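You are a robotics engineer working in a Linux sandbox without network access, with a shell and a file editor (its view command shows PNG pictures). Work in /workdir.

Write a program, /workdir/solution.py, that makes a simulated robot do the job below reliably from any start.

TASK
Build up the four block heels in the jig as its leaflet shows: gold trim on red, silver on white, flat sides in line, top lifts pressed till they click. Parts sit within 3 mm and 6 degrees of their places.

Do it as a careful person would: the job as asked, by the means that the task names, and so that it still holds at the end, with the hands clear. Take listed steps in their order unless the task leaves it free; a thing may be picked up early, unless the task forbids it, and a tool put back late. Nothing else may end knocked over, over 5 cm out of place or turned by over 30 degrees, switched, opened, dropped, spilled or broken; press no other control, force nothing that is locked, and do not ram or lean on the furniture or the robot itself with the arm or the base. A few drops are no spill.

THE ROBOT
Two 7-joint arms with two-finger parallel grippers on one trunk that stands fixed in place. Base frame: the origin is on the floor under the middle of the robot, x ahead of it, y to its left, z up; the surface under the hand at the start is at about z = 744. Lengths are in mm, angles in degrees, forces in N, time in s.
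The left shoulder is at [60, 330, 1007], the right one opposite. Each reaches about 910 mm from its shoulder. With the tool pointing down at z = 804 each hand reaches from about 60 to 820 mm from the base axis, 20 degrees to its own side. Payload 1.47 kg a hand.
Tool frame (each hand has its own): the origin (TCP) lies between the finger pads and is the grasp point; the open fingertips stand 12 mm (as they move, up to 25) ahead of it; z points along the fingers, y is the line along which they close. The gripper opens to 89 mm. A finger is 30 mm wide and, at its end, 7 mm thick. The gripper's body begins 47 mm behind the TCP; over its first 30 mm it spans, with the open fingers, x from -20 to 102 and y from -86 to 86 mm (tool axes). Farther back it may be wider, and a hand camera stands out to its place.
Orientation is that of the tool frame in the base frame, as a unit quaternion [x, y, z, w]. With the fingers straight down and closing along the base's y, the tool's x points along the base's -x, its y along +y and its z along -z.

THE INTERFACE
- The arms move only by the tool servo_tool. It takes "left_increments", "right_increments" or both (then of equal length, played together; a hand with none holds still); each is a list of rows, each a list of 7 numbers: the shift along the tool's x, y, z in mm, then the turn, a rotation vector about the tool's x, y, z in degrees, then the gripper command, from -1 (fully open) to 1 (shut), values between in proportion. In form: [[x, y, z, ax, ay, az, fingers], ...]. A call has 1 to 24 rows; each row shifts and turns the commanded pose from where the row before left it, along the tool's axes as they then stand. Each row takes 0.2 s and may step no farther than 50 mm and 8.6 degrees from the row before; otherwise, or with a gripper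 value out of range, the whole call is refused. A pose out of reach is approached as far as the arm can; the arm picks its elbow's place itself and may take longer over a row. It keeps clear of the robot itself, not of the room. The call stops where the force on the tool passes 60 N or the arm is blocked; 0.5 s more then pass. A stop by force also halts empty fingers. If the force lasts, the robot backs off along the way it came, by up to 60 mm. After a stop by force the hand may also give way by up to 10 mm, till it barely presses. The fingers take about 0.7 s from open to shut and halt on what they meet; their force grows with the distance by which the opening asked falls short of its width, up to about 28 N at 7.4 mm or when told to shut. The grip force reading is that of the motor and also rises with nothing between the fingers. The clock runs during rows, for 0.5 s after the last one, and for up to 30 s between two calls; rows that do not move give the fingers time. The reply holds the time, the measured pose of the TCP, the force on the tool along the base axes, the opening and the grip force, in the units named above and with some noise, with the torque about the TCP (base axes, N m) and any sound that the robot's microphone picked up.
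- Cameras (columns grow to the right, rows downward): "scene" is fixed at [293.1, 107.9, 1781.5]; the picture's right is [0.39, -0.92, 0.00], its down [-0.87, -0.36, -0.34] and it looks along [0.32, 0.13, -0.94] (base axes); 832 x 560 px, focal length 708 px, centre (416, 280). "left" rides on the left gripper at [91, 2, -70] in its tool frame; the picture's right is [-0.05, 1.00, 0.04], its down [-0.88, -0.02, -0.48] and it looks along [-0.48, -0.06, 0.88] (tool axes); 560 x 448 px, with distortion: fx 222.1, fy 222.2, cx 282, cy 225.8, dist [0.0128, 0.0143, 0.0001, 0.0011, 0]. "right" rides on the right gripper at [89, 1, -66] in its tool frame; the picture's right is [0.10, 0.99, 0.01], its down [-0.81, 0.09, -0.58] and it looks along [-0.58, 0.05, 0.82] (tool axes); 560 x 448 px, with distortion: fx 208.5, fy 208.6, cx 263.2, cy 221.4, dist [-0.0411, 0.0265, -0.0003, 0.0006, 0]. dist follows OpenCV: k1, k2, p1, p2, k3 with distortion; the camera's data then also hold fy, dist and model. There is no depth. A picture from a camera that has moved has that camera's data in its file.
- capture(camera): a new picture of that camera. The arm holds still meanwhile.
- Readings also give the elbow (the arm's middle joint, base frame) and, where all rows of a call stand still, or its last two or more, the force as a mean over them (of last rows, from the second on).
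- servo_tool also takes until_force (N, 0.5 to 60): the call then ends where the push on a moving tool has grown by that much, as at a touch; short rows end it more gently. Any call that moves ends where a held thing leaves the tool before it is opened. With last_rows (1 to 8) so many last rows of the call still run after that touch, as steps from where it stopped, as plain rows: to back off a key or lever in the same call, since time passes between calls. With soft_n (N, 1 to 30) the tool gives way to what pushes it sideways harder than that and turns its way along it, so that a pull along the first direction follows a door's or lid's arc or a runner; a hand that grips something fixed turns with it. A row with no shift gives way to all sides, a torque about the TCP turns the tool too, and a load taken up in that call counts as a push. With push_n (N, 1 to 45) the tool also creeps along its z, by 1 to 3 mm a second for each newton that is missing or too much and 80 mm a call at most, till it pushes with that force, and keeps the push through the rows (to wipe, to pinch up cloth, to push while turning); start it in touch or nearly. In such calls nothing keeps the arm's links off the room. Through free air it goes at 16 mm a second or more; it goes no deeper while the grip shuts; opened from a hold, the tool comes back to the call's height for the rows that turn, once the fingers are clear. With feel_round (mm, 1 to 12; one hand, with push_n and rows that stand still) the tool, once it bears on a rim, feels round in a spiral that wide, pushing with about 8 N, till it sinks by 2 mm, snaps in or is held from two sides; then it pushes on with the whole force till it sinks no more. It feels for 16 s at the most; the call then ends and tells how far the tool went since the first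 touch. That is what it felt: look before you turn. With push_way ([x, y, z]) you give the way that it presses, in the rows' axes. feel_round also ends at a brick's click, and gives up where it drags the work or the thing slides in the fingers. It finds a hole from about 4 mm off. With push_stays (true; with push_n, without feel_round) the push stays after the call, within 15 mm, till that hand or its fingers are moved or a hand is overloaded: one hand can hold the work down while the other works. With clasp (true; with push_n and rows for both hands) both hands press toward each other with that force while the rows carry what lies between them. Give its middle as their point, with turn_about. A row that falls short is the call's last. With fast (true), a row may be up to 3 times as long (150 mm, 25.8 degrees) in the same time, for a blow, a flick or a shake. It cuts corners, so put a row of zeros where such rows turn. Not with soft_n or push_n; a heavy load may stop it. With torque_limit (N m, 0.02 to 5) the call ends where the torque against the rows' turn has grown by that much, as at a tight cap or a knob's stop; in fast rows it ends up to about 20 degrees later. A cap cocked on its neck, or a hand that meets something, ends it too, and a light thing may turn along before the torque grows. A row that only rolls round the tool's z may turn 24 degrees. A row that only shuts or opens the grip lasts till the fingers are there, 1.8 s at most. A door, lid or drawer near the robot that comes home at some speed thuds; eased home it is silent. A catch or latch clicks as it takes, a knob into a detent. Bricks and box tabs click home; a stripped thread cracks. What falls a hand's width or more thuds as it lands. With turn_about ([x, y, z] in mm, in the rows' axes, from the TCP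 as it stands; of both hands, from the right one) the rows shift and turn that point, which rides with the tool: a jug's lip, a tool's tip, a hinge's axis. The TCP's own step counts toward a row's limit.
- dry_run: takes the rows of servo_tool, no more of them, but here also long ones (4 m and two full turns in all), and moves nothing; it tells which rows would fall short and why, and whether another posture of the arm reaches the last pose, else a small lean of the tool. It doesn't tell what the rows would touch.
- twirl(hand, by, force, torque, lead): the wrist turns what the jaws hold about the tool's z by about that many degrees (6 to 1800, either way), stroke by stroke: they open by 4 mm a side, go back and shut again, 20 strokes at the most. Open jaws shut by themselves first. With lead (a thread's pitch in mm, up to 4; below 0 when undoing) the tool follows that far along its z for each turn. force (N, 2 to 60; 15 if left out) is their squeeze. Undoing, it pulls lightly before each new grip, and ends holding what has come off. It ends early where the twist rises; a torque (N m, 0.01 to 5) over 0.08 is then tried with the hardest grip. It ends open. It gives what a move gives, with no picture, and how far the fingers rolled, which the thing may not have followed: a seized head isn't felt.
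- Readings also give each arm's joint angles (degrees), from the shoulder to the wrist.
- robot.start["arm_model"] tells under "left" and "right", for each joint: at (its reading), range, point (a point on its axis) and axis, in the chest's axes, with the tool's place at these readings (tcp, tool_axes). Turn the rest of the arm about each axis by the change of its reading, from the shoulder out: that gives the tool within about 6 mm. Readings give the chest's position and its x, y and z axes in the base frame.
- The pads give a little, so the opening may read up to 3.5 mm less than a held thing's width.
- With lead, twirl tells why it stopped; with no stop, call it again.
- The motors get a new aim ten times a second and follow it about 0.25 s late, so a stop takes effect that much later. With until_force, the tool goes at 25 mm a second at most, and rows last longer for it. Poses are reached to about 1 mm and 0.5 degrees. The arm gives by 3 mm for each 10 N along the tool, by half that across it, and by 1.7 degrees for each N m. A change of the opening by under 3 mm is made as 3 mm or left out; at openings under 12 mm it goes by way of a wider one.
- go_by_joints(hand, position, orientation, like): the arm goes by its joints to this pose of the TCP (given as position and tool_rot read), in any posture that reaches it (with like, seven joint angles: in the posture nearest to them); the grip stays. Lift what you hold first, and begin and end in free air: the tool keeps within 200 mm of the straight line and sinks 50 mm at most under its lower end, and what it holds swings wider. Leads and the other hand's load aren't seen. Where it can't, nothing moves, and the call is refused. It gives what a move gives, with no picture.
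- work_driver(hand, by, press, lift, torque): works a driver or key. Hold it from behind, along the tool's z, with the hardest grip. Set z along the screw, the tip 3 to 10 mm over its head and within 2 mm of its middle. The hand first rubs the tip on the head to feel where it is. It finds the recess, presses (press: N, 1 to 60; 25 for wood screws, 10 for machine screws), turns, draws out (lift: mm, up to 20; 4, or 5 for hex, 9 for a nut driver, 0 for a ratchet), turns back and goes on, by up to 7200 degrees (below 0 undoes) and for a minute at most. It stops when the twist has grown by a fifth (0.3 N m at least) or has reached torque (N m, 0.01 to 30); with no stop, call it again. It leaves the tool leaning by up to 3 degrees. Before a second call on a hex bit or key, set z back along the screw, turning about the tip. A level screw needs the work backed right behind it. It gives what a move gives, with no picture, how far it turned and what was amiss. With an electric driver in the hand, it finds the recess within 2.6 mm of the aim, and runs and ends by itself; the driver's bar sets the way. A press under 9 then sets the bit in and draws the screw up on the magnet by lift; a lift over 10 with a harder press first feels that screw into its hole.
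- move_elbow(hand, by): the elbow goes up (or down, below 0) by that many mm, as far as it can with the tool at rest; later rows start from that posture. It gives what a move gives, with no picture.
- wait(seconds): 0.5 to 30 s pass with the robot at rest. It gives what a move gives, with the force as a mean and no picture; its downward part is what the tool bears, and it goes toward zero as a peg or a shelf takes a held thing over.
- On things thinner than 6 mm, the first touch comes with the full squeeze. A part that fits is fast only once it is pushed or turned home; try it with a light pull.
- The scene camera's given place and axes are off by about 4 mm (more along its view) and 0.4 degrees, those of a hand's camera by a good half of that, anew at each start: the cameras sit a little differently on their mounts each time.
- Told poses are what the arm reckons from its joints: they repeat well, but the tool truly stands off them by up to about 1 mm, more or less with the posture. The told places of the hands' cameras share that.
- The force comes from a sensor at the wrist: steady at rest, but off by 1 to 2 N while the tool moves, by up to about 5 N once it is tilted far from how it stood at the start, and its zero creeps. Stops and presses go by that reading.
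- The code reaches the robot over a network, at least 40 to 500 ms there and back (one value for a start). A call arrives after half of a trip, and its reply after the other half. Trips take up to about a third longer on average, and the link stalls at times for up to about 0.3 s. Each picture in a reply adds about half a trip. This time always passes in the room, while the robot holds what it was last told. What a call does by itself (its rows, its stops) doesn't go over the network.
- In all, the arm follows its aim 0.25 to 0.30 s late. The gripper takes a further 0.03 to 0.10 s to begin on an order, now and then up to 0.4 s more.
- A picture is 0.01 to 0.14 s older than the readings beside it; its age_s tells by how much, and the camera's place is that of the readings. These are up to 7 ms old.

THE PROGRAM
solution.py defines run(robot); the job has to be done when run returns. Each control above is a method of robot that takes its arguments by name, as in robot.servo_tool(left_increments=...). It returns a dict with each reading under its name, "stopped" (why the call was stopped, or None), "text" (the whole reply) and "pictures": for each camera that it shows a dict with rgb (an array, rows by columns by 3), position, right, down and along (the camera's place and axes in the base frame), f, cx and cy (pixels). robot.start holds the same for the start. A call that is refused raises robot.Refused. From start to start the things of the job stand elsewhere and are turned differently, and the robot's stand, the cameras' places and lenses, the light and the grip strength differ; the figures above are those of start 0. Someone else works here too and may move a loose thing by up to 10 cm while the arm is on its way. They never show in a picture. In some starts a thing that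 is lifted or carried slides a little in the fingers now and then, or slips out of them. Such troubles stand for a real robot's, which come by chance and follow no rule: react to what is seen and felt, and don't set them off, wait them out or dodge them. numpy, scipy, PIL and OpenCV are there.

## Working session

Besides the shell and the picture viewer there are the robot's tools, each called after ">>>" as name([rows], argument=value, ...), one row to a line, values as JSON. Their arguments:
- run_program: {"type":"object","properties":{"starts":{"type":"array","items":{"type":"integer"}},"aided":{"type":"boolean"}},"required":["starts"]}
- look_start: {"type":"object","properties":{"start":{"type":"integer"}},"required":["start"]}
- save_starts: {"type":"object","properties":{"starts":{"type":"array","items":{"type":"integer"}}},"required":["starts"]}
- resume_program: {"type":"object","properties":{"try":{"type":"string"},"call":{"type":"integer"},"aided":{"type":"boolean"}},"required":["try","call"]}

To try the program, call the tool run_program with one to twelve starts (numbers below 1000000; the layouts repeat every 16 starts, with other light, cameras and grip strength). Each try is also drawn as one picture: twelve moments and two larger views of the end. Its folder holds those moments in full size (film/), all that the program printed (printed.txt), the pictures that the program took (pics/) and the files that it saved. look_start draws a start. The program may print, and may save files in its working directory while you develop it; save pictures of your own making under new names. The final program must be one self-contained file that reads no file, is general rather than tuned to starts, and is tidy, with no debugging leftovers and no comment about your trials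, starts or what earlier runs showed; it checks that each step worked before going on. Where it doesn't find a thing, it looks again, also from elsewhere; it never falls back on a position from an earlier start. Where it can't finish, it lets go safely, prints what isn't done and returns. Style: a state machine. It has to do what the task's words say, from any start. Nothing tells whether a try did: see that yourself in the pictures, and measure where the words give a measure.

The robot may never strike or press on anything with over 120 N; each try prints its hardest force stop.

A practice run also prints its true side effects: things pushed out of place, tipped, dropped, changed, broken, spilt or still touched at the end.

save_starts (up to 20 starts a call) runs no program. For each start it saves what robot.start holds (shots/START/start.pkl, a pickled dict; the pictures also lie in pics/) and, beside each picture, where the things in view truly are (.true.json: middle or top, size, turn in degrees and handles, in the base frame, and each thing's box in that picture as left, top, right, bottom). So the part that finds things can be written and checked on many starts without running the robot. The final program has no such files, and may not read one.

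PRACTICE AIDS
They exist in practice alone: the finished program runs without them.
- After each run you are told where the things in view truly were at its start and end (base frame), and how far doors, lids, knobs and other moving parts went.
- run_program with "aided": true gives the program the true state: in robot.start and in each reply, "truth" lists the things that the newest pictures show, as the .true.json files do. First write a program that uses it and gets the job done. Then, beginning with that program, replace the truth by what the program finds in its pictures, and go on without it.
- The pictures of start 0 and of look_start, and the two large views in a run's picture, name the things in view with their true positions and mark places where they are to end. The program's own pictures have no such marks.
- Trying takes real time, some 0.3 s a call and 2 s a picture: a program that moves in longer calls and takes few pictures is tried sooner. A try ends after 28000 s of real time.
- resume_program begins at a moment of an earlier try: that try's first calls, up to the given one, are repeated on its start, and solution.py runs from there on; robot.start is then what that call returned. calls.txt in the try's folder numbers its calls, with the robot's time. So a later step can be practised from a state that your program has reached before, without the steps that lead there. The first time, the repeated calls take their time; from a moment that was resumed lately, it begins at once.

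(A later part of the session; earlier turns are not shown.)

```bash
cd /workdir && cat src/35_plan.py src/37_bench.py
```

```text
# ------------------------------------------------- the bench seen from above

BENCH_LOW, BENCH_HIGH = np.array([180, -640]), np.array([1000, 920])
ROUGH_LEVEL, TALLEST = 744.0, 250


def level_grid(low, high, cell, z):
    xs, ys = (np.arange(a, b, cell) for a, b in zip(low[:2], high[:2]))
    return np.stack(np.meshgrid(xs, ys, z, indexing="ij"), -1)[:, :, 0]


def offsets_within(reach, step):
    grid = level_grid((-reach, -reach), (reach + step / 2,) * 2, step, 0.0).reshape(-1, 3)
    return grid[np.linalg.norm(grid, axis=1) < reach + step / 2]


def coarseness(view, points):
    """How coarsely a view shows level things at the points; infinite where it does not."""
    sight = view.eye - points
    return np.where(view.shows(view.project(points), 8),
                    (sight * sight).sum(-1) / np.maximum(sight[..., 2], 1), np.inf)


def best_views(views, point, count):
    ranked = sorted(views, key=lambda view: coarseness(view, point))
    return [view for view in ranked[:count] if np.isfinite(coarseness(view, point))]


def blend(views, grid, layer, sieve=np.asarray):
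    """A picture layer laid over a grid and sieved: the median of each cell's three best views."""
    values = np.array([sieve(sample(layer(view), view.project(grid))) for view in views])
    ranks = np.array([coarseness(view, grid) for view in views])
    order = np.argsort(ranks, 0)[:3]
    values, seen = np.take_along_axis(values, order, 0), np.isfinite(np.sort(ranks, 0)[:3])
    return np.median(np.where(seen, values, values[0]), 0) * seen[0]


def ring(image, radius):
    """Twelve values from a ring round each cell, the lowest first."""
    steps = np.round(circle(radius, 0, corners=12)[:, :2]).astype(int)
    return np.sort([np.roll(image, step, (0, 1)) for step in steps], 0)


def holes(shade):
    """How much each cell of 2 mm looks like the hole in a heel or a trim plate."""
    shade = cv2.blur(shade, (3, 3))
    return ring(shade, 5)[1] - shade


def blots(blackness):
    """How much each cell of 2 mm looks like the middle of a top lift."""
    blackness = cv2.blur(blackness, (3, 3))
    return np.minimum(ring(blackness, 4)[1], blackness) - ring(blackness, 14)[7]


def peaks(score, apart, count, least):
    """The grid indices of the highest peaks that lie some cells apart."""
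    score, found = score.copy(), []
    while len(found) < count and score.max() > least:
        row, column = np.unravel_index(score.argmax(), score.shape)
        found.append((row, column))
        cv2.circle(score, (int(column), int(row)), round(apart), least, -1)
    return found


def oblongs(image, grid, length, width, count):
    """The poses of the oblongs (long along y) that stand out most from their surroundings."""
    cell = grid[1, 0, 0] - grid[0, 0, 0]
    span = np.arange(-round(0.62 * length / cell), round(0.62 * length / cell) + 1) * cell
    offsets = np.stack(np.meshgrid(span, span, 0, indexing="ij"), -1)[:, :, 0]
    yaws, scores = np.arange(-90, 90, 2), []
    for yaw in yaws:
        outside = (np.abs(carry(turn(-Z * yaw), offsets))[..., :2] - (width / 2, length / 2)).max(2)
        inner, rim = np.clip(0.5 - outside / cell, 0, 1), 1.0 * (np.abs(outside - 14) < 10)
        scores.append(cv2.filter2D(image, -1, inner / inner.sum() - rim / rim.sum(),
                                   borderType=cv2.BORDER_REPLICATE))
    best, turns = np.max(scores, 0), yaws[np.argmax(scores, 0)]
    return [upright(grid[at], turns[at]) for at in peaks(best, 0.4 * length / cell, count, 0.2)]


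def cells_of(points):
    """The indices of points in a map of the bench with cells of a millimetre."""
    cells = np.clip(np.round(points[..., :2]), BENCH_LOW, BENCH_HIGH - 1) - BENCH_LOW
    return tuple(np.moveaxis(cells.astype(int), -1, 0))


def heights_of(things, level):
    """A map of how high the things stand above the bench."""
    heights = np.zeros(BENCH_HIGH - BENCH_LOW, np.uint8)
    for thing in things:
        corners = carry(thing.pose, thing.shape.corners)
        feet = level_grid(np.floor(corners.min(0)), corners.max(0), 1, level).reshape(-1, 3)
        tops = thing.shape.exits(*(carry(inverse(thing.pose), feet + Z * z) for z in (0, TALLEST)))
        heights[cells_of(feet)] = np.maximum(heights[cells_of(feet)], np.round(tops * TALLEST))
    return heights


class Relief:
    """What stands on the bench, for telling how much room the hand has."""

    MARGINS = np.array([-1, 0, 1, 2, 3, 5, 8, 12, 18, 26, 36])

    def __init__(self, heights, level):
        self.level = level
        layers = itertools.accumulate(np.diff(self.MARGINS[1:]), grown, initial=heights)
        self.layers = np.stack(list(layers), -1)

    def room(self, points):
        """How far a cloud of points is from anything as high as they are; -1 if inside it."""
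        free = self.layers[cells_of(points)] < points[..., 2:] - self.level
        return self.MARGINS[free.all(-2).sum(-1)]


# ------------------------------------------------------ what is on the bench

SURE_SCORE, SURE_SHARE, SEEN_SHARE = 0.34, 0.64, 0.52
COUNTS = {"tube rack": 1, "lift rack": 1, "keeper": 1, "heel": 4, "tube": 4, "trim": 4, "lift": 4}
TRIM_FOR = {"red": "gold", "white": "silver"}
FALLEN_TILTS = {"heel": ((0, HEEL_SIDE_TILT, 180), range(18, 180, 18)),
                "tube": ((0, 90), (65, 78, 102, 115)),
                "trim": ((0, 90), range(18, 91, 18)),
                "lift": ((90, 180), range(72, 180, 18))}


def clarity(kind):
    """How clearly a kind of part shows its edges; the tubes mirror what is round them."""
    return 0.72 if kind == "tube" else 1.0


def tints_at(views, points):
    """The median tint at some points in each view that shows them without glare."""
    tints = [np.zeros(2)]
    for view in views:
        pixels = view.project(points)
        usable = view.shows(pixels) & (sample(view.smooth, pixels).min(1) < 235)
        if usable.sum() > 2:
            tints.append(np.median(sample(view.tint, pixels[usable]), 0))
    return np.array(tints)


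class Bench:
    """What the robot knows of the jig, the parts and the other things."""

    def __init__(self):
        self.scale, self.level = 1.0, ROUGH_LEVEL
        self.jig, self.labels, self.things = None, [], []
        self.top = np.ones(BENCH_HIGH - BENCH_LOW, np.uint8)
        self.carved = self.clutter = self.top * TALLEST
        self.usual_oddities = 0.0

    def all_of(self, kind):
        return [thing for thing in self.things if thing.kind == kind]

    def lacks(self, kind):
        return len(self.all_of(kind)) < COUNTS[kind]

    def relief(self, without=None):
        things = [thing for thing in self.things if thing is not without]
        return Relief(np.maximum(self.clutter, heights_of(things, self.level)), self.level)

    def screens(self, thing):
        """The bodies that may hide some of a thing."""
        span = np.abs(thing.shape.corners).max()
        return [other.body for other in self.things if other is not thing and norm(
            other.place - thing.place) < span + np.abs(other.shape.corners).max() + 50]

    def overlaps(self, thing):
        """Whether a thing would reach well into a known one."""
        edges = thing.shape.edges[:, 0]
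        core = carry(thing.pose, (edges + edges.mean(0)) / 2)
        return any(shape.holds(carry(inverse(pose), core)).mean() > 0.1
                   for shape, pose in self.screens(thing))

    def nest(self, number):
        return self.jig.pose @ shift(y=(1.5 - number) * NEST_PITCH * self.scale)

    # The jig.

    def set_jig(self, values):
        self.scale, self.level = values[4], values[2] - JIG_THICKNESS * values[4]
        self.jig = Thing("jig", self.scale, upright(values[:3], values[3]))
        self.things = [self.jig]

    def find_jig(self, views):
        grid = level_grid(BENCH_LOW, BENCH_HIGH, 4, self.level + JIG_THICKNESS / 2)
        grey = blend(views, grid, lambda view: (1 - view.mat) * (np.abs(view.blueness) < 0.35))
        offsets = np.vstack([offsets_within(15, 2.5) + Z * z for z in range(-20, 25, 4)])
        found = []
        for plate, scale in itertools.product(oblongs(grey, grid, 350, 110, 2),
                                              np.arange(0.9, 1.16, 0.05)):
            near = best_views(views, place_of(plate), 3)
            poses = [plate @ turn(Z * yaw) @ shift(6) for yaw in (-2, 0, 2, 178, 180, 182)]
            if len(near) > 1:
                score, pose = search(near, SHAPES["jig"].scaled(scale), poses, offsets)[0]
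                found.append((score, [*place_of(pose), yaw_of(pose), scale]))
        if not found or max(found)[0] < 0.28:
            raise Trouble("the jig is not in sight")
        self.set_jig(max(found)[1])

    def calibrate(self, views, mount_errors):
        """Fit the jig's place and size together with how the cameras sit on their mounts."""
        def sightings(values):
            self.set_jig(values)
            for error, part in zip(mount_errors, values[5:].reshape(-1, 6)):
                error[:] = part
            return [(view, *self.jig.body) for view in views]

        adjust(sightings, [*self.jig.place, yaw_of(self.jig.pose), self.scale,
                           *np.ravel(mount_errors)],
               [6, 6, 12, 1, 0.03] + [2, 2, 3, 0.25, 0.25, 0.25] * 2, (7, 5, 4, 3, 2, 2))

    def read_labels(self, views):
        """The labels of the red nests are red."""
        rim = self.scale * np.array([(x, y, 0) for y in (-18, 18)
                                     for x in np.linspace(LABEL_X[0] + 2, LABEL_X[1] - 2, 4)])
        redness = [-tints_at(views, carry(self.nest(k), rim))[:, 0].min() for k in range(4)]
        self.labels = ["red" if red > np.median(redness) else "white" for red in redness]

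    # The other things.

    def carve(self, views):
        """Map the bench top and how high things may stand: it is free where the mat shows."""
        grid = level_grid(BENCH_LOW + 1.5, BENCH_HIGH, 4, self.level)
        heights = np.full(grid.shape[:2], TALLEST, np.uint8)
        for height in (0, 1, 6, 12, 18, 25, 32, 40, 50, 60, 75, 90, 110, 130, 150, 175, 200):
            points, shown, bare = grid[heights == TALLEST] + Z * height, 0, 0
            for view in views:
                pixels = view.project(points)
                shown = shown + view.shows(pixels)
                bare = bare + (view.shows(pixels) & (sample(view.mat, pixels) > 0.5))
            free = (bare > 1) | ((bare > 0) & (shown < 4) & (height > 0))
            heights[heights == TALLEST] = np.where(free, height, TALLEST)
        self.carved = np.kron(heights, np.ones((4, 4), np.uint8))
        mat = cv2.findNonZero(grown(np.uint8(self.carved == 0), -10))
        if mat is None:
            raise Trouble("the bench is not in sight")
        self.top = cv2.fillConvexPoly(np.zeros_like(self.carved), cv2.convexHull(mat), 1)
        self.map_clutter()

    def map_clutter(self):
        """Map what stands there besides the known things; the wide ones are leaning leaflets."""
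        heights = self.carved
        heights[(self.top == 0) | (grown(heights_of(self.things, self.level), 5) > 0)] = 0
        leaflets = grown(grown(np.uint8(heights > 40), -50), 75) > 0
        slopes = np.where(leaflets, 2 * np.cumsum(leaflets & (heights > 0), 0), TALLEST)
        tall = grown(grown(np.uint8((heights > 100) & ~leaflets), -6), 26)
        heights = grown(grown(np.uint8(np.minimum(heights, slopes)), -9), 11)
        self.clutter = np.maximum(heights, tall * TALLEST)

    def oddities(self, views):
        """A map of the edges that no known thing accounts for, with cells of 4 mm."""
        bodies = [carry(thing.pose, body) for thing in self.things[1:]
                  for body in thing.shape.bodies]

        @functools.cache
        def odd_edges(view):
            odd = np.float32((view.edge_maps.max(0) > 0.42) & ~view.cover(bodies, 3))
            for pixel in edge_pixels(view, *self.jig.body)[1]:
                cv2.circle(odd, np.round(pixel).astype(int), 4, 0, -1)
            return cv2.GaussianBlur(odd, (0, 0), 3)

        grids = [level_grid(BENCH_LOW, BENCH_HIGH, 4, self.level + z) for z in (6, 20, 34, 48)]
        maps = [blend(views, grid, odd_edges, lambda odd: cv2.blur(odd, (3, 3))) for grid in grids]
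        odd = cv2.GaussianBlur(np.max(maps, 0), (0, 0), 1.8)
        return np.maximum(odd - 0.5 * ring(odd, 10)[-2], 0) * self.top[cells_of(grids[0])]

    def odd_spots(self, views, point, span):
        """The places round a point where most has changed since the first survey."""
        grid = level_grid(BENCH_LOW, BENCH_HIGH, 4, self.level)
        nearness = 1 / (1 + ((grid - point)[..., :2] ** 2).sum(2) / span ** 2)
        change = np.float32((self.oddities(views) - 0.8 * self.usual_oddities) * nearness)
        return [grid[at] for at in peaks(change, 5 + span / 60, 5, 0.03)]

    # The parts.

    def match(self, kind, views, poses, reach, askew=False):
        """The score and the thing that fit the pictures best near some poses, if any does."""
        thing = Thing(kind, self.scale, poses[0])
        views, screens = best_views(views, thing.place, 5), self.screens(thing)
        if len(views) < 2:
            return None
        rocking = 8 if askew else 3 if kind == "lift" else 0.1
        leeway = 3, 3, 2 if askew else 0.5, rocking, rocking, 10
        guesses = search(views[:4], thing.shape, poses, offsets_within(reach, 1.5))
        fits = [refit(views, thing.shape, pose, leeway, (3, 2, 2), screens)
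                for _, pose in guesses[:25 if askew else 6]]
        fits = [pose for pose, share in fits if share > SURE_SHARE * clarity(kind)]
        for score, pose in search(views, thing.shape, fits, np.zeros((1, 3)), screens):
            thing.pose = pose
            if score > SURE_SCORE * clarity(kind) - 0.04 * askew and not self.overlaps(thing):
                thing.colour = self.colour_of(thing, views)
                return score - 0.04 * askew, thing
        return None

    def colour_of(self, thing, views):
        if thing.kind == "heel":
            flank = carry(thing.pose, circle(HEEL_TOP * self.scale, HEEL_HEIGHT / 4))
            note("hue", thing.kind, tints_at(views, flank)[:, 0].min())
            return "red" if tints_at(views, flank)[:, 0].min() < -0.45 else "white"
        if thing.kind == "trim":
            face = carry(thing.pose, circle(11, TRIM_HEIGHT - 1) * self.scale)
            note("hue", thing.kind, tints_at(views, face)[:, 1].max())
            return "gold" if tints_at(views, face)[:, 1].max() > 0.25 else "silver"
        return None

    def match_oblongs(self, kind, views, layer, fallen=False):
        """The matches of a long thing among the oblongs of its colour."""
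        width, length, height = np.ptp(SHAPES[kind].corners, axis=0) * self.scale
        grid = level_grid(BENCH_LOW, BENCH_HIGH, 4, self.level + height)
        image = blend(views, grid, lambda view: np.float32(layer(view))) * self.top[cells_of(grid)]
        for top in oblongs(image, grid, length, width, 3):
            poses = [top @ upright(-Z * height, yaw) for yaw in range(-2, 3)]
            yield self.match(kind, views, poses, 8)
            if fallen:
                props = [shift(z=z) @ turn(X * pitch + Y * roll) for z, pitch, roll
                         in itertools.product(range(6, 36, 6), range(-6, 7, 2), (0, 25, -25))]
                yield self.match(kind, views, [a @ b for a in poses for b in props], 8, askew=True)

    def rests(self, kind):
        """The ways in which a part lies at the origin, grouped by the height of its top."""
        if kind != "lift":
            return [(HEIGHTS[kind], [np.eye(4)])]
        tilted = [shift(z=9.5 * self.scale) @ turn(LIFT_TILT * carry(turn(Z * way), Y))
                  for way in (180, 93, -93, 45, -45, 0)]
        racked = shift(z=LIFT_RACK[2] * self.scale)
        overturned = shift(z=LIFT_HEIGHT * self.scale) @ turn(180 * X)
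        return [(15.0, tilted), (LIFT_RACK[2] + LIFT_HEIGHT, [racked]), (LIFT_HEIGHT, [overturned])]

    def match_rounds(self, kind, views):
        """The matches of a heel or a trim plate at dark holes, or of a lift at black spots."""
        parts = [thing for thing in self.things if thing.kind in HEIGHTS]
        taken = grown(heights_of(parts, self.level), 5) | grown(self.clutter, -30)
        for height, rests in self.rests(kind):
            grid = level_grid(BENCH_LOW, BENCH_HIGH, 2, self.level + height * self.scale)
            if kind == "lift":
                marks, reach = blend(views, grid, lambda view: view.blackness, blots), 12
            else:
                marks, reach = blend(views, grid, lambda view: view.shade, holes), 4
            for at in peaks(marks * (self.top * (taken == 0))[cells_of(grid)], 12, 24, 0.2):
                poses = [upright((*grid[at][:2], self.level), yaw) @ shift(*-5 * rest[:2, 2]) @ rest
                         for yaw in range(0, 360, 15) for rest in rests]
                yield self.match(kind, views, poses, reach)

    def match_fallen(self, kind, views, spot):
        """The matches of a part that rests or leans anyhow on whatever there is round a spot."""
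        heights = heights_of(self.things, self.level)[cells_of(spot + offsets_within(18, 1))]
        floors = self.level + np.flatnonzero(np.bincount(heights) > 120)
        ways = range(90, 270, 10) if kind == "tube" else range(0, 360, 20)
        spins = [0] if kind == "tube" else range(0, 360, 90)
        shape = SHAPES[kind].scaled(self.scale)
        for floor, askew in itertools.product(floors, (False, True)):
            rests = [shape.grounded(turn(Y * tilt) @ turn(Z * spin))
                     for tilt in FALLEN_TILTS[kind][askew] for spin in spins]
            poses = [upright((*spot[:2], floor), way) @ rest for way in ways for rest in rests]
            yield self.match(kind, views, poses, 15, askew)

    def racked_tubes(self):
        """The tubes as they stand in a full rack."""
        feet = [self.scale * np.array([0, hole * TUBE_PITCH, TUBE_OVER_BENCH - TUBE_LENGTH])
                for hole in np.arange(-1.5, 2)]
        return [Thing("tube", self.scale, rack.pose @ shift(*foot))
                for rack in self.all_of("tube rack") for foot in feet]

    def tube_mouth(self, view, point):
        """Where the top of an upright tube is seen from near by at a point; None if it is not."""
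        spot, contrast = dark_spot(view, point, (TUBE_BORE + 0.3) * self.scale)
        return spot if contrast > 0.3 and norm(view.eye - point) < view.focal[0] else None

    def find(self, kind, views, spots=()):
        """Add the best matches of a kind till all are known; at the spots one may have fallen."""
        if not self.lacks(kind):
            return
        if kind == "keeper":
            matches = self.match_oblongs(kind, views, lambda view: view.blueness > 0.3, bool(spots))
        elif "rack" in kind:
            matches = self.match_oblongs(kind, views, lambda view: view.wood)
        elif kind == "tube":
            matches = [(1, tube) for tube in self.racked_tubes()
                       if not self.overlaps_kin(tube) and self.see_again(tube, views)]
        else:
            matches = self.match_rounds(kind, views)
        ranked = [(score - norm(thing.place - self.jig.place) / 3000, thing)
                  for score, thing in filter(None, matches)]
        for rank, spot in enumerate(spots if kind in FALLEN_TILTS else ()):
            ranked += [(score - norm(thing.place - self.jig.place) / 3000 - 0.02 * (rank + 1), thing)
                       for score, thing in filter(None, self.match_fallen(kind, views, spot))]
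        for _, thing in sorted(ranked, key=lambda match: -match[0]):
            if self.lacks(kind) and not self.overlaps_kin(thing):
                self.things.append(thing)
        if kind == "tube rack":
            self.things += self.racked_tubes()
        self.map_clutter()

    def overlaps_kin(self, thing):
        """Whether one of its kind is known at a thing's place."""
        width = np.ptp(thing.shape.corners[:, 0])
        return any(norm((other.place - thing.place)[:2]) < 0.7 * width
                   for other in self.all_of(thing.kind))

    def see_again(self, thing, views, reach=6, yaws=(0, -8, 8)):
        """Bring a thing's pose up to date; tells whether it is still about where it was."""
        if thing.kind == "tube" and tilt_of(thing.pose) < 15:
            top = carry(thing.pose, Z * TUBE_LENGTH * self.scale)
            mouths = [self.tube_mouth(view, top) for view in best_views(views, top, 3)]
            mouths = [mouth for mouth in mouths if mouth is not None]
            thing.pose = shift(*np.mean(mouths or [top], 0) - top) @ thing.pose
            note("seen", thing, thing.pose, len(mouths), views[-1])
            return bool(mouths)
        screens, offsets = self.screens(thing), offsets_within(reach, 0.75)
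        ends = carry(thing.pose, thing.shape.bodies[0])
        if not any(view.shows(view.project(ends), 12).any() for view in views):
            offsets = np.outer(np.arange(-reach, reach + 0.1, 0.75), thing.pose[:3, 0])
        poses = [moved_to(turn(Z * yaw) @ thing.pose, thing.place) for yaw in yaws]
        _, pose = search(views, thing.shape, poses, offsets, screens)[0]
        rocking = 2 if 15 < tilt_of(pose) < 60 else 0.05
        leeway = 1.5, 1.5, 0.05 + rocking / 20, rocking, rocking, 5
        pose, share = refit(views, thing.shape, pose, leeway, (3, 2, 2), screens)
        note("seen", thing, pose, share, views[-1])
        if share < SEEN_SHARE * clarity(thing.kind):
            return False
        thing.pose = pose
        return True
```

```bash
cd /workdir && cat src/40_arm.py src/50_grasp.py
```

```text
# ------------------------------------------------------------------- arms

TOOL_DOWN = np.diag([1.0, -1.0, -1.0, 1.0])
LEAST_HOLD = 4.0
WIDEST_SWING = 70, 90, 180, 90, 110, 90, 150
JOINT_POINTS = 75 * unit(box_points([((-1, 1),) * 3], 0.7))


class Arm:
    """One arm with its gripper and camera; readings is shared by both arms."""

    def __init__(self, robot, side, readings):
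        self.robot, self.side, self.readings = robot, side, readings
        self.model = robot.start["arm_model"][side]
        self.chest = np.array(robot.start["chest position"])
        points, axes, tool = self.chain(np.zeros(7))
        self.shoulder, self.sense = points[1], np.sign(axes[0][2])
        self.upper_arm, self.forearm = (points[3] - points[1])[::2], (points[5] - points[3])[::2]
        self.wrist_offset, self.hand_length = np.abs(place_of(tool) - points[5])[::2]
        self.mount_error = np.zeros(6)
        self.camera = inverse(self.pose) @ View(robot.start["pictures"][side], np.zeros(6)).pose
        self.aim, self.grip, self.tare = self.pose, -1.0, np.zeros(3)
        self.hold, self.clicked = None, False

    @property
    def pose(self):
        pose = shift(*self.readings[self.side + "_position"])
        pose[:3, :3] = Rotation.from_quat(self.readings[self.side + "_tool_rot"]).as_matrix()
        return pose

    @property
    def gap(self):
        return self.readings[self.side + "_finger_gap"]

    @property
    def holding(self):
        return self.hold is not None and self.gap > LEAST_HOLD

    @property
    def force(self):
        return self.readings[self.side + "_force"] - self.tare

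    @property
    def joints(self):
        return np.array(self.readings[self.side + "_joint angles"])

    def chain(self, joints):
        """The joints' points and axes, and the tool's pose, at these joint angles."""
        motion, points, axes = shift(*self.chest), [], []
        for angle, at, point, axis in zip(joints, *map(self.model.get, ("at", "point", "axis"))):
            points.append(carry(motion, point))
            axes.append(motion[:3, :3] @ axis)
            pivot = shift(*point)
            motion = motion @ pivot @ turn(unit(axis) * (angle - at)) @ inverse(pivot)
        tool = shift(*self.model["tcp"])
        tool[:3, :3] = np.transpose(self.model["tool_axes"])
        return np.array(points), np.array(axes), motion @ tool

    def posture(self, pose):
        """Elbow-up joint angles for a pose, and how much farther the arm could stretch."""
        down = pose[:3, 2]
        neck = place_of(pose) - self.hand_length * down - self.shoulder
        upper, fore = norm(self.upper_arm), norm(self.forearm)
        along = unit(neck * [1, 1, 0])
        for _ in range(8):
            outward = unit(along - down * (along @ down))
            wrist = neck - self.wrist_offset * outward
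            span, swing = norm(wrist), math.atan2(wrist[1], wrist[0])
            slope = math.acos(wrist[2] / span)
            near, far = (math.acos(max(-1, min(1, (a * a + span * span - b * b) / (2 * a * span))))
                         for a, b in ((upper, fore), (fore, upper)))
            shoulder = slope - near - math.atan2(*self.upper_arm)
            pitch = slope + far - math.atan2(*self.forearm)
            along = np.array([math.sin(pitch) * math.cos(swing),
                              math.sin(pitch) * math.sin(swing), math.cos(pitch)])
        across = np.array([-math.sin(swing), math.cos(swing), 0])
        hinge = unit(np.cross(along, down))
        roll = math.atan2(np.cross(across, hinge) @ along, across @ hinge)
        spin = math.atan2(-outward @ pose[:3, 1], outward @ pose[:3, 0])
        joints = np.degrees([swing, shoulder, 0, pitch - shoulder, roll,
                             math.acos(along @ down), spin])
        joints[::2] *= self.sense
        steady = angle_between(outward, np.cross(down, hinge)) < 2
        return joints, upper + fore - span if steady else -1.0

    def reaches(self, pose, spare=14):
        joints, stretch = self.posture(pose)
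        return (stretch > spare and abs(joints[6]) < 168 and abs(joints[4]) < 100
                and 14 < joints[5] < 150 and joints[3] < 160)

    def bulk(self, pose, gap):
        """Points all over the hand, the wrist and the forearm with the tool at a pose."""
        points, axes, _ = self.chain(self.posture(pose)[0])
        back = axes[4] * np.sign(axes[4] @ (points[3] - points[5]))
        hand = hand_points(round(gap), tuple(place_of(self.camera)))
        return np.vstack([carry(pose, hand)]
                         + [points[5] + length * back + JOINT_POINTS for length in (0, 110, 220)])

    def azimuth(self, point):
        return bearing(point[:2] - self.shoulder[:2])

    def call(self, control, **arguments):
        reply = getattr(self.robot, control)(**arguments)
        self.readings.update(reply)
        self.clicked |= bool(re.search("heard:.*(snap|click)", reply["text"]))
        return reply

    def rows(self, rows, **options):
        rows = [[*map(float, row), self.grip] for row in rows]
        return self.call("servo_tool", **{self.side + "_increments": rows}, **options)

    def swing(self, pose, joints, halvings=3):
        """Go to a pose and a posture by the joints; a wide or refused swing is halved."""
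        if np.all(np.abs(joints - self.joints) < WIDEST_SWING) or not halvings:
            try:
                return self.swing_once(pose, joints)
            except self.robot.Refused as refusal:
                if not halvings:
                    raise Trouble(f"the {self.side} arm finds no way") from refusal
        middle = (self.joints + joints) / 2
        self.swing(self.chain(middle)[2], middle, halvings - 1)
        return self.swing(pose, joints, halvings - 1)

    def swing_once(self, pose, joints):
        reply = self.call("go_by_joints", hand=self.side, position=place_of(pose).tolist(),
                          orientation=Rotation.from_matrix(pose[:3, :3]).as_quat().tolist(),
                          like=joints.tolist())
        if reply["stopped"] or norm(place_of(self.pose - pose)) > 8:
            self.aim = self.pose
            raise Trouble(f"the {self.side} arm was stopped on its way: {reply['stopped']}")
        self.aim, self.tare = pose, self.tare + self.force

    def slide(self, pose, stride=30.0, pause=0, **options):
        """Go to a pose along a straight line; returns the last reply."""
        start = self.aim
        way, twist = place_of(pose) - place_of(start), turn_of(inverse(start) @ pose)
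        count = max(1, math.ceil(norm(way) / stride), math.ceil(norm(twist) / 7))
        rows = [[*(way / count) @ (start @ turn(twist * k / count))[:3, :3], *twist / count]
                for k in range(count)] + [[0] * 6] * pause
        self.aim = pose
        for first in range(0, len(rows), 24):
            reply = self.rows(rows[first:first + 24], **options)
            if reply["stopped"]:
                gone = (place_of(self.pose) - place_of(start)) @ unit(way)
                self.aim = moved_to(start, place_of(start) + gone * unit(way))
                if norm(twist) > 0.5 or norm(place_of(self.aim) - place_of(self.pose)) > 3:
                    self.aim = self.pose
                break
        return reply

    def nudge(self, way, **options):
        return self.slide(shift(*way) @ self.aim, **options)

    def close_in(self, pose, heights):
        """Come down to a pose by stages, making up for each miss; False if it meets something."""
        for height in heights:
            if self.slide(shift(z=height) @ pose, 4, until_force=5)["stopped"]:
                return False
            miss, twist = place_of(self.pose - self.aim), turn_of(inverse(self.aim) @ self.pose)
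            self.aim = shift(*miss[:2] / 2) @ self.aim @ turn(twist / 2)
        return True

    def sink_to(self, z, stride=1.5):
        """Go straight down to a height, or till the tool touches."""
        self.nudge(Z * (z - self.aim[2, 3]), stride=stride, until_force=4)

    def press(self, force):
        """Press straight down till it clicks or the force is reached.

        A pressing arm strains outward, so each step draws it in by what the wrist feels.
        """
        inward, clicked = unit((self.shoulder - place_of(self.pose)) * (1, 1, 0)), self.clicked
        start = self.aim
        for _ in range(30):
            self.nudge(-2.5 * Z + 0.7 * inward + 0.12 * self.force * (1, 1, 0), pause=1)
            if self.clicked != clicked or self.force[2] > force or place_of(start - self.pose)[2] > 8:
                break
        self.slide(start, 4)

    def feel_round(self, width, force):
        """Feel round on a rim for the way down."""
        self.rows([[0] * 6] * 2, push_n=force, feel_round=width,
                  push_way=(-Z @ self.aim[:3, :3]).tolist())
        self.ease()

    def ease(self):
        """Give way till the tool hardly bears on anything."""
        for _ in range(12):
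            self.aim = self.pose
            if norm(self.force) < 1.8:
                break
            self.nudge(self.force * (0.15, 0.15, 0.35), stride=4, pause=1)

    def open_to(self, gap):
        self.grip = float(np.clip(1 - 2 * gap / FULL_GAP, -1, 1))
        return self.rows([[0] * 6] * 2)

    def picture(self):
        view = View(self.robot.capture(camera=self.side)["pictures"][self.side], self.mount_error)
        view.mask_hand(view.told @ inverse(self.camera), self.gap)
        return view


# ---------------------------------------------------------- choosing grasps

CARRYING, TIPPING, SEATING = range(3)
LEANS = (0, 8, -8, 16, -16, 25, -25, LIFT_TILT, -LIFT_TILT)
CORNER_HOLDS = ((0, 0), (0, 11), (0, -11), (15, -6.5), (-15, 6.5), (30, -2), (-30, 2),
                (45, 0), (55, -1), (62, -1))
GRIP_POINTS = {"heel": [(-2, 0, 24)], "keeper": [(0, y, 12) for y in (0, 105, -105)],
               "tube": [(0, 0, TUBE_LENGTH - 6)], "trim": [(0, 0, 4)], "lift": [(0, 0, 4)]}
RELAY_COST, DEAD_END_COST = 6, 40


@dataclasses.dataclass
class Grasp:
    """The tool's pose in a part's frame, the part's width there, and what the hold is good for."""

    tool: np.ndarray
    width: float
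    opening: float
    cost: float
    good_for: int = SEATING
    on_floor: bool = False


@dataclasses.dataclass
class Plan:
    """An arm takes a part so and brings it to a goal, which is its seat if the plan is final."""

    arm: Arm
    grasp: Grasp
    goal: np.ndarray
    final: bool


def pinch(point, yaw, lean, width, inset=7.0):
    """The tool's pose with the edge of its fingertips through a point.

    When the tool leans, the point lies inset from the fingertips' lower corner.
    """
    aside = np.sign(lean) * (FINGER_HALF_WIDTH - inset)
    return upright(point, yaw) @ turn(-Y * lean) @ shift(aside, 0, tip_reach(width)) @ TOOL_DOWN


def usual_grasps(kind, scale):
    """The ways of holding a part from its upper side."""
    if kind == "tube":
        width, top = 2 * TUBE_RADIUS * scale, TUBE_LENGTH * scale
        return [Grasp(pinch(Z * (top - 13 + abs(lean) / 9), yaw, lean, width, 13), width, 21,
                      abs(lean) / 20) for yaw in range(0, 360, 20) for lean in LEANS[:8]]
    if kind == "keeper":
        width = KEEPER_WIDTH * scale
        return [Grasp(shift(0, gap * NEST_PITCH * scale, 5 + abs(roll) / 6) @ turn(Y * roll)
                      @ pinch((0, 0, 0), yaw, 0, width), width, width + spare,
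                      1.5 * abs(gap) + abs(roll) / 4 + 4 / spare, CARRYING if roll else SEATING)
                for yaw, gap, roll, spare in itertools.product(
                    (90, -90), (0, 1, -1), (0, 6, -6, 12, -12, 18, -18), (12, 6))]
    width = 2 * scale * {"heel": 19.0, "trim": TRIM_RADIUS, "lift": 16.2}[kind]
    grasps = []
    for yaw, lean, spare in itertools.product((0, 90, 180, 270), LEANS, (14, 7)):
        height = {"heel": 26 * scale, "trim": 1.8 + abs(lean) / 8.5, "lift": 1.8}[kind]
        if kind != "trim" or height < 5:
            grasps.append(Grasp(pinch(Z * height, yaw, lean, width), width, width + spare,
                                abs(lean) / (10 if kind == "trim" else 25) + 4 / spare))
        if kind == "lift":
            grasps.append(Grasp(pinch(Z * 4.5, yaw, lean, width, 3), width, width + spare,
                                abs(lean) / 25 + 4 / spare + 2))
    return grasps


def makeshift_grasps(part, scale):
    """The ways of taking a part as it lies, mostly between the fingertips' corners."""
    axes, corners = part.pose[:3, :3], carry(part.pose, part.shape.bodies[0])
    heading = bearing(axes[:, 2]) if 15 < tilt_of(part.pose) < 165 else yaw_of(part.pose)
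    grasps = []
    for point, yaw in itertools.product(GRIP_POINTS[part.kind], range(0, 360, 30)):
        frame = upright(carry(part.pose, scale * np.array(point)), heading + yaw)
        local = carry(inverse(frame), corners)
        low, width = local.min(0), np.ptp(local[:, 1])
        closing = np.abs(frame[:3, 1] @ axes)[:2]
        square = norm(closing) if part.kind == "tube" else closing.max()
        skew = math.degrees(math.acos(min(square, 1)))
        for (lean, aside), spare in itertools.product(CORNER_HOLDS, (14, 7) if width < 70 else ()):
            tips = aside, low[1] + width / 2, max(low[2] + 1.2, -8)
            good_for = CARRYING if skew > 12 else SEATING if (
                part.kind == "tube" and lean > 50) else TIPPING
            grasps.append(Grasp(inverse(part.pose) @ frame @ pinch(tips, 0, lean, width, 0),
                                width, width + spare,
                                3 + skew / 10 + abs(lean) / 25 + abs(aside) / 8 + 4 / spare,
                                good_for, on_floor=low[2] > -6))
    return grasps


def strain(arm, tool, gaps, relief, least=1):
    """How awkward a pose of the tool is; infinite where it is out of reach or has no room."""
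    if not (arm.reaches(tool) and arm.reaches(shift(z=60) @ tool, 8)):
        return math.inf
    room = min(relief.room(arm.bulk(tool, gap)) for gap in gaps)
    if room < least:
        return math.inf
    joints, stretch = arm.posture(tool)
    return (4 / max(room, 0.5) + (180 - tilt_of(tool)) / 40 + (joints[6] / 170) ** 2
            + 12 / stretch)


class Planner:
    """Finds the next move of one part: into its seat, or to where it is easier to take.

    A toppled part is tipped up by a quarter turn at a time; only a tube needs no tipping.
    """

    def __init__(self, bench, arms, part, seat):
        self.bench, self.arms, self.part, self.seat = bench, arms, part, seat
        self.relief = bench.relief(without=part)
        self.toppled = tilt_of(part.pose) > 60 and part.kind != "tube"

    def lying_cost(self, arm, grasp, pose, least=1):
        return grasp.cost + strain(arm, pose @ grasp.tool, (grasp.opening, grasp.width),
                                   self.relief, least)

    def seating(self, arm, grasp):
        """The cost and the pose of the easiest way round in which the part can be seated."""
        step = {"tube": 30, "keeper": 180}.get(self.part.kind, 360)
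        above = shift(z={"keeper": 45, "tube": 15, "lift": 8}.get(self.part.kind, 1))
        seats = [self.seat @ turn(Z * yaw) for yaw in range(0, 360, step)]
        costs = [1.5 * strain(arm, above @ seat @ grasp.tool, [grasp.width + 8], self.relief)
                 if grasp.good_for == SEATING else math.inf for seat in seats]
        return min(costs), seats[np.argmin(costs)]

    def tipping(self, arm, grasp):
        """The cost and the pose of the easiest place at which the part can be set down tipped."""
        least, best = math.inf, None
        for cost, pose in self.tipped_stopovers if grasp.good_for >= TIPPING else ():
            if cost + 1 > least or arm.bulk(pose @ grasp.tool, grasp.width)[:, 2].min() < self.bench.level:
                break
            cost += strain(arm, pose @ grasp.tool, [grasp.opening], self.relief, 3)
            if cost < least:
                least, best = cost, pose
        return least, best

    def tipped_stopovers(self):
        """Where the part could rest a quarter turn nearer to upright; nowhere if it lies askew."""
        kind, pose, tilt = self.part.kind, self.part.pose, tilt_of(self.part.pose)
        if tilt > 170:
            return self.stopovers(turn(-Y * (HEEL_SIDE_TILT if kind == "heel" else 87)))[:600]
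        if abs(tilt - 94) < 14:
            hinge = unit(np.cross(pose[:3, 2], Z))
            return self.stopovers(turn(hinge * (tilt - LIFT_TILT * (kind == "lift"))) @ pose)[:600]
        return []

    def stopovers(self, attitude):
        """The costs and the poses in which the part could lie so on the mat, the handiest first."""
        if self.part.kind == "lift" and tilt_of(attitude) < 15:
            attitude = turn(-Y * LIFT_TILT)
        rest = self.part.shape.grounded(attitude)
        spots = level_grid(BENCH_LOW, BENCH_HIGH, 15, self.bench.level).reshape(-1, 3)
        spots = spots[grown(self.bench.top, -60)[cells_of(spots)] > 0]
        detours = (np.linalg.norm(spots - self.part.place, axis=1) / 250
                   + np.linalg.norm(spots - place_of(self.seat), axis=1) / 170)
        outline = carry(rest, self.part.shape.edges[::3, 0]) * [1, 1, 0] + 3 * Z
        found = []
        for yaw in range(0, 360, 10 if self.part.kind == "keeper" else 30):
            rooms = self.relief.room(spots[:, None] + carry(turn(Z * yaw), outline))
            found += [(detour + 30 / room, spot, yaw)
                      for spot, detour, room in zip(spots, detours, rooms) if room >= 12]
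        found.sort(key=lambda item: item[0])
        return [(cost, upright(spot, yaw) @ rest) for cost, spot, yaw in found[:400] + found[400::7]]

    def resting_place(self, arm, grasp):
        """Where the arm can lay the part down as it holds it."""
        poses = (pose for _, pose in self.stopovers(self.part.pose)
                 if math.isfinite(self.lying_cost(arm, grasp, pose, 5)))
        return next(poses, self.part.pose)

    def best(self):
        """The cheapest plan, if there is any."""
        part, scale = self.part, self.bench.scale
        holds = list(itertools.product(
            self.arms, usual_grasps(part.kind, scale) + makeshift_grasps(part, scale)))
        picks = np.array([self.lying_cost(*hold, part.pose) for hold in holds])
        ending = self.tipping if self.toppled else self.seating
        endings, goals = zip(*(ending(*hold) for hold in holds))
        k = np.argmin(picks + endings)
        least, plan = picks[k] + endings[k], Plan(*holds[k], goals[k], not self.toppled)

        stopovers = self.stopovers(part.pose)[:1500]
        seconds = sorted((ending + grasp.cost, k)
                         for k, (ending, (arm, grasp)) in enumerate(zip(endings, holds))
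                         for _, pose in stopovers[:1] if math.isfinite(ending)
                         and arm.bulk(pose @ grasp.tool, grasp.width)[:, 2].min() > self.bench.level)
        for cost, pose in stopovers:
            if cost + RELAY_COST + picks.min() + min(*endings, DEAD_END_COST) >= least:
                break
            onward = min([DEAD_END_COST] + [self.lying_cost(*holds[k], pose, 3) + endings[k]
                                            for _, k in seconds[:8]])
            for k in np.argsort(picks)[:4]:
                total = cost + picks[k] + self.lying_cost(*holds[k], pose) + onward
                if total < least:
                    least, plan = total, Plan(*holds[k], pose, False)
        note("cost", round(least, 1))
        return plan if math.isfinite(least) else None

    def shove(self):
        """An arm and the poses of its shut fingers that swing an end of the keeper off the jig."""
        pose, half = self.part.pose, KEEPER_LENGTH / 2 * self.bench.scale
        side = np.sign((self.part.place - self.bench.jig.place) @ pose[:3, 0])
        least, best = math.inf, None
        for arm, end, yaw, push in itertools.product(self.arms, (1, -1), (0, 180), (32, 24, 16)):
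            stops = [pose @ pinch((side * out, end * (half + off), 3), yaw, 0, 0)
                     for out, off in ((9, 13), (9, 4), (9 + push, 4 - push))]
            swung = (pose @ shift(y=-end * (half + push + 3))
                     @ turn(-Z * side * end * math.degrees(push / half / 2)) @ shift(0, end * half, 3))
            cost = sum(strain(arm, stop, [0], self.relief) for stop in stops) + 100 / push
            if cost < least and self.relief.room(carry(swung, self.part.shape.edges[:, 0])) >= 0:
                least, best = cost, (arm, stops)
        return best
```

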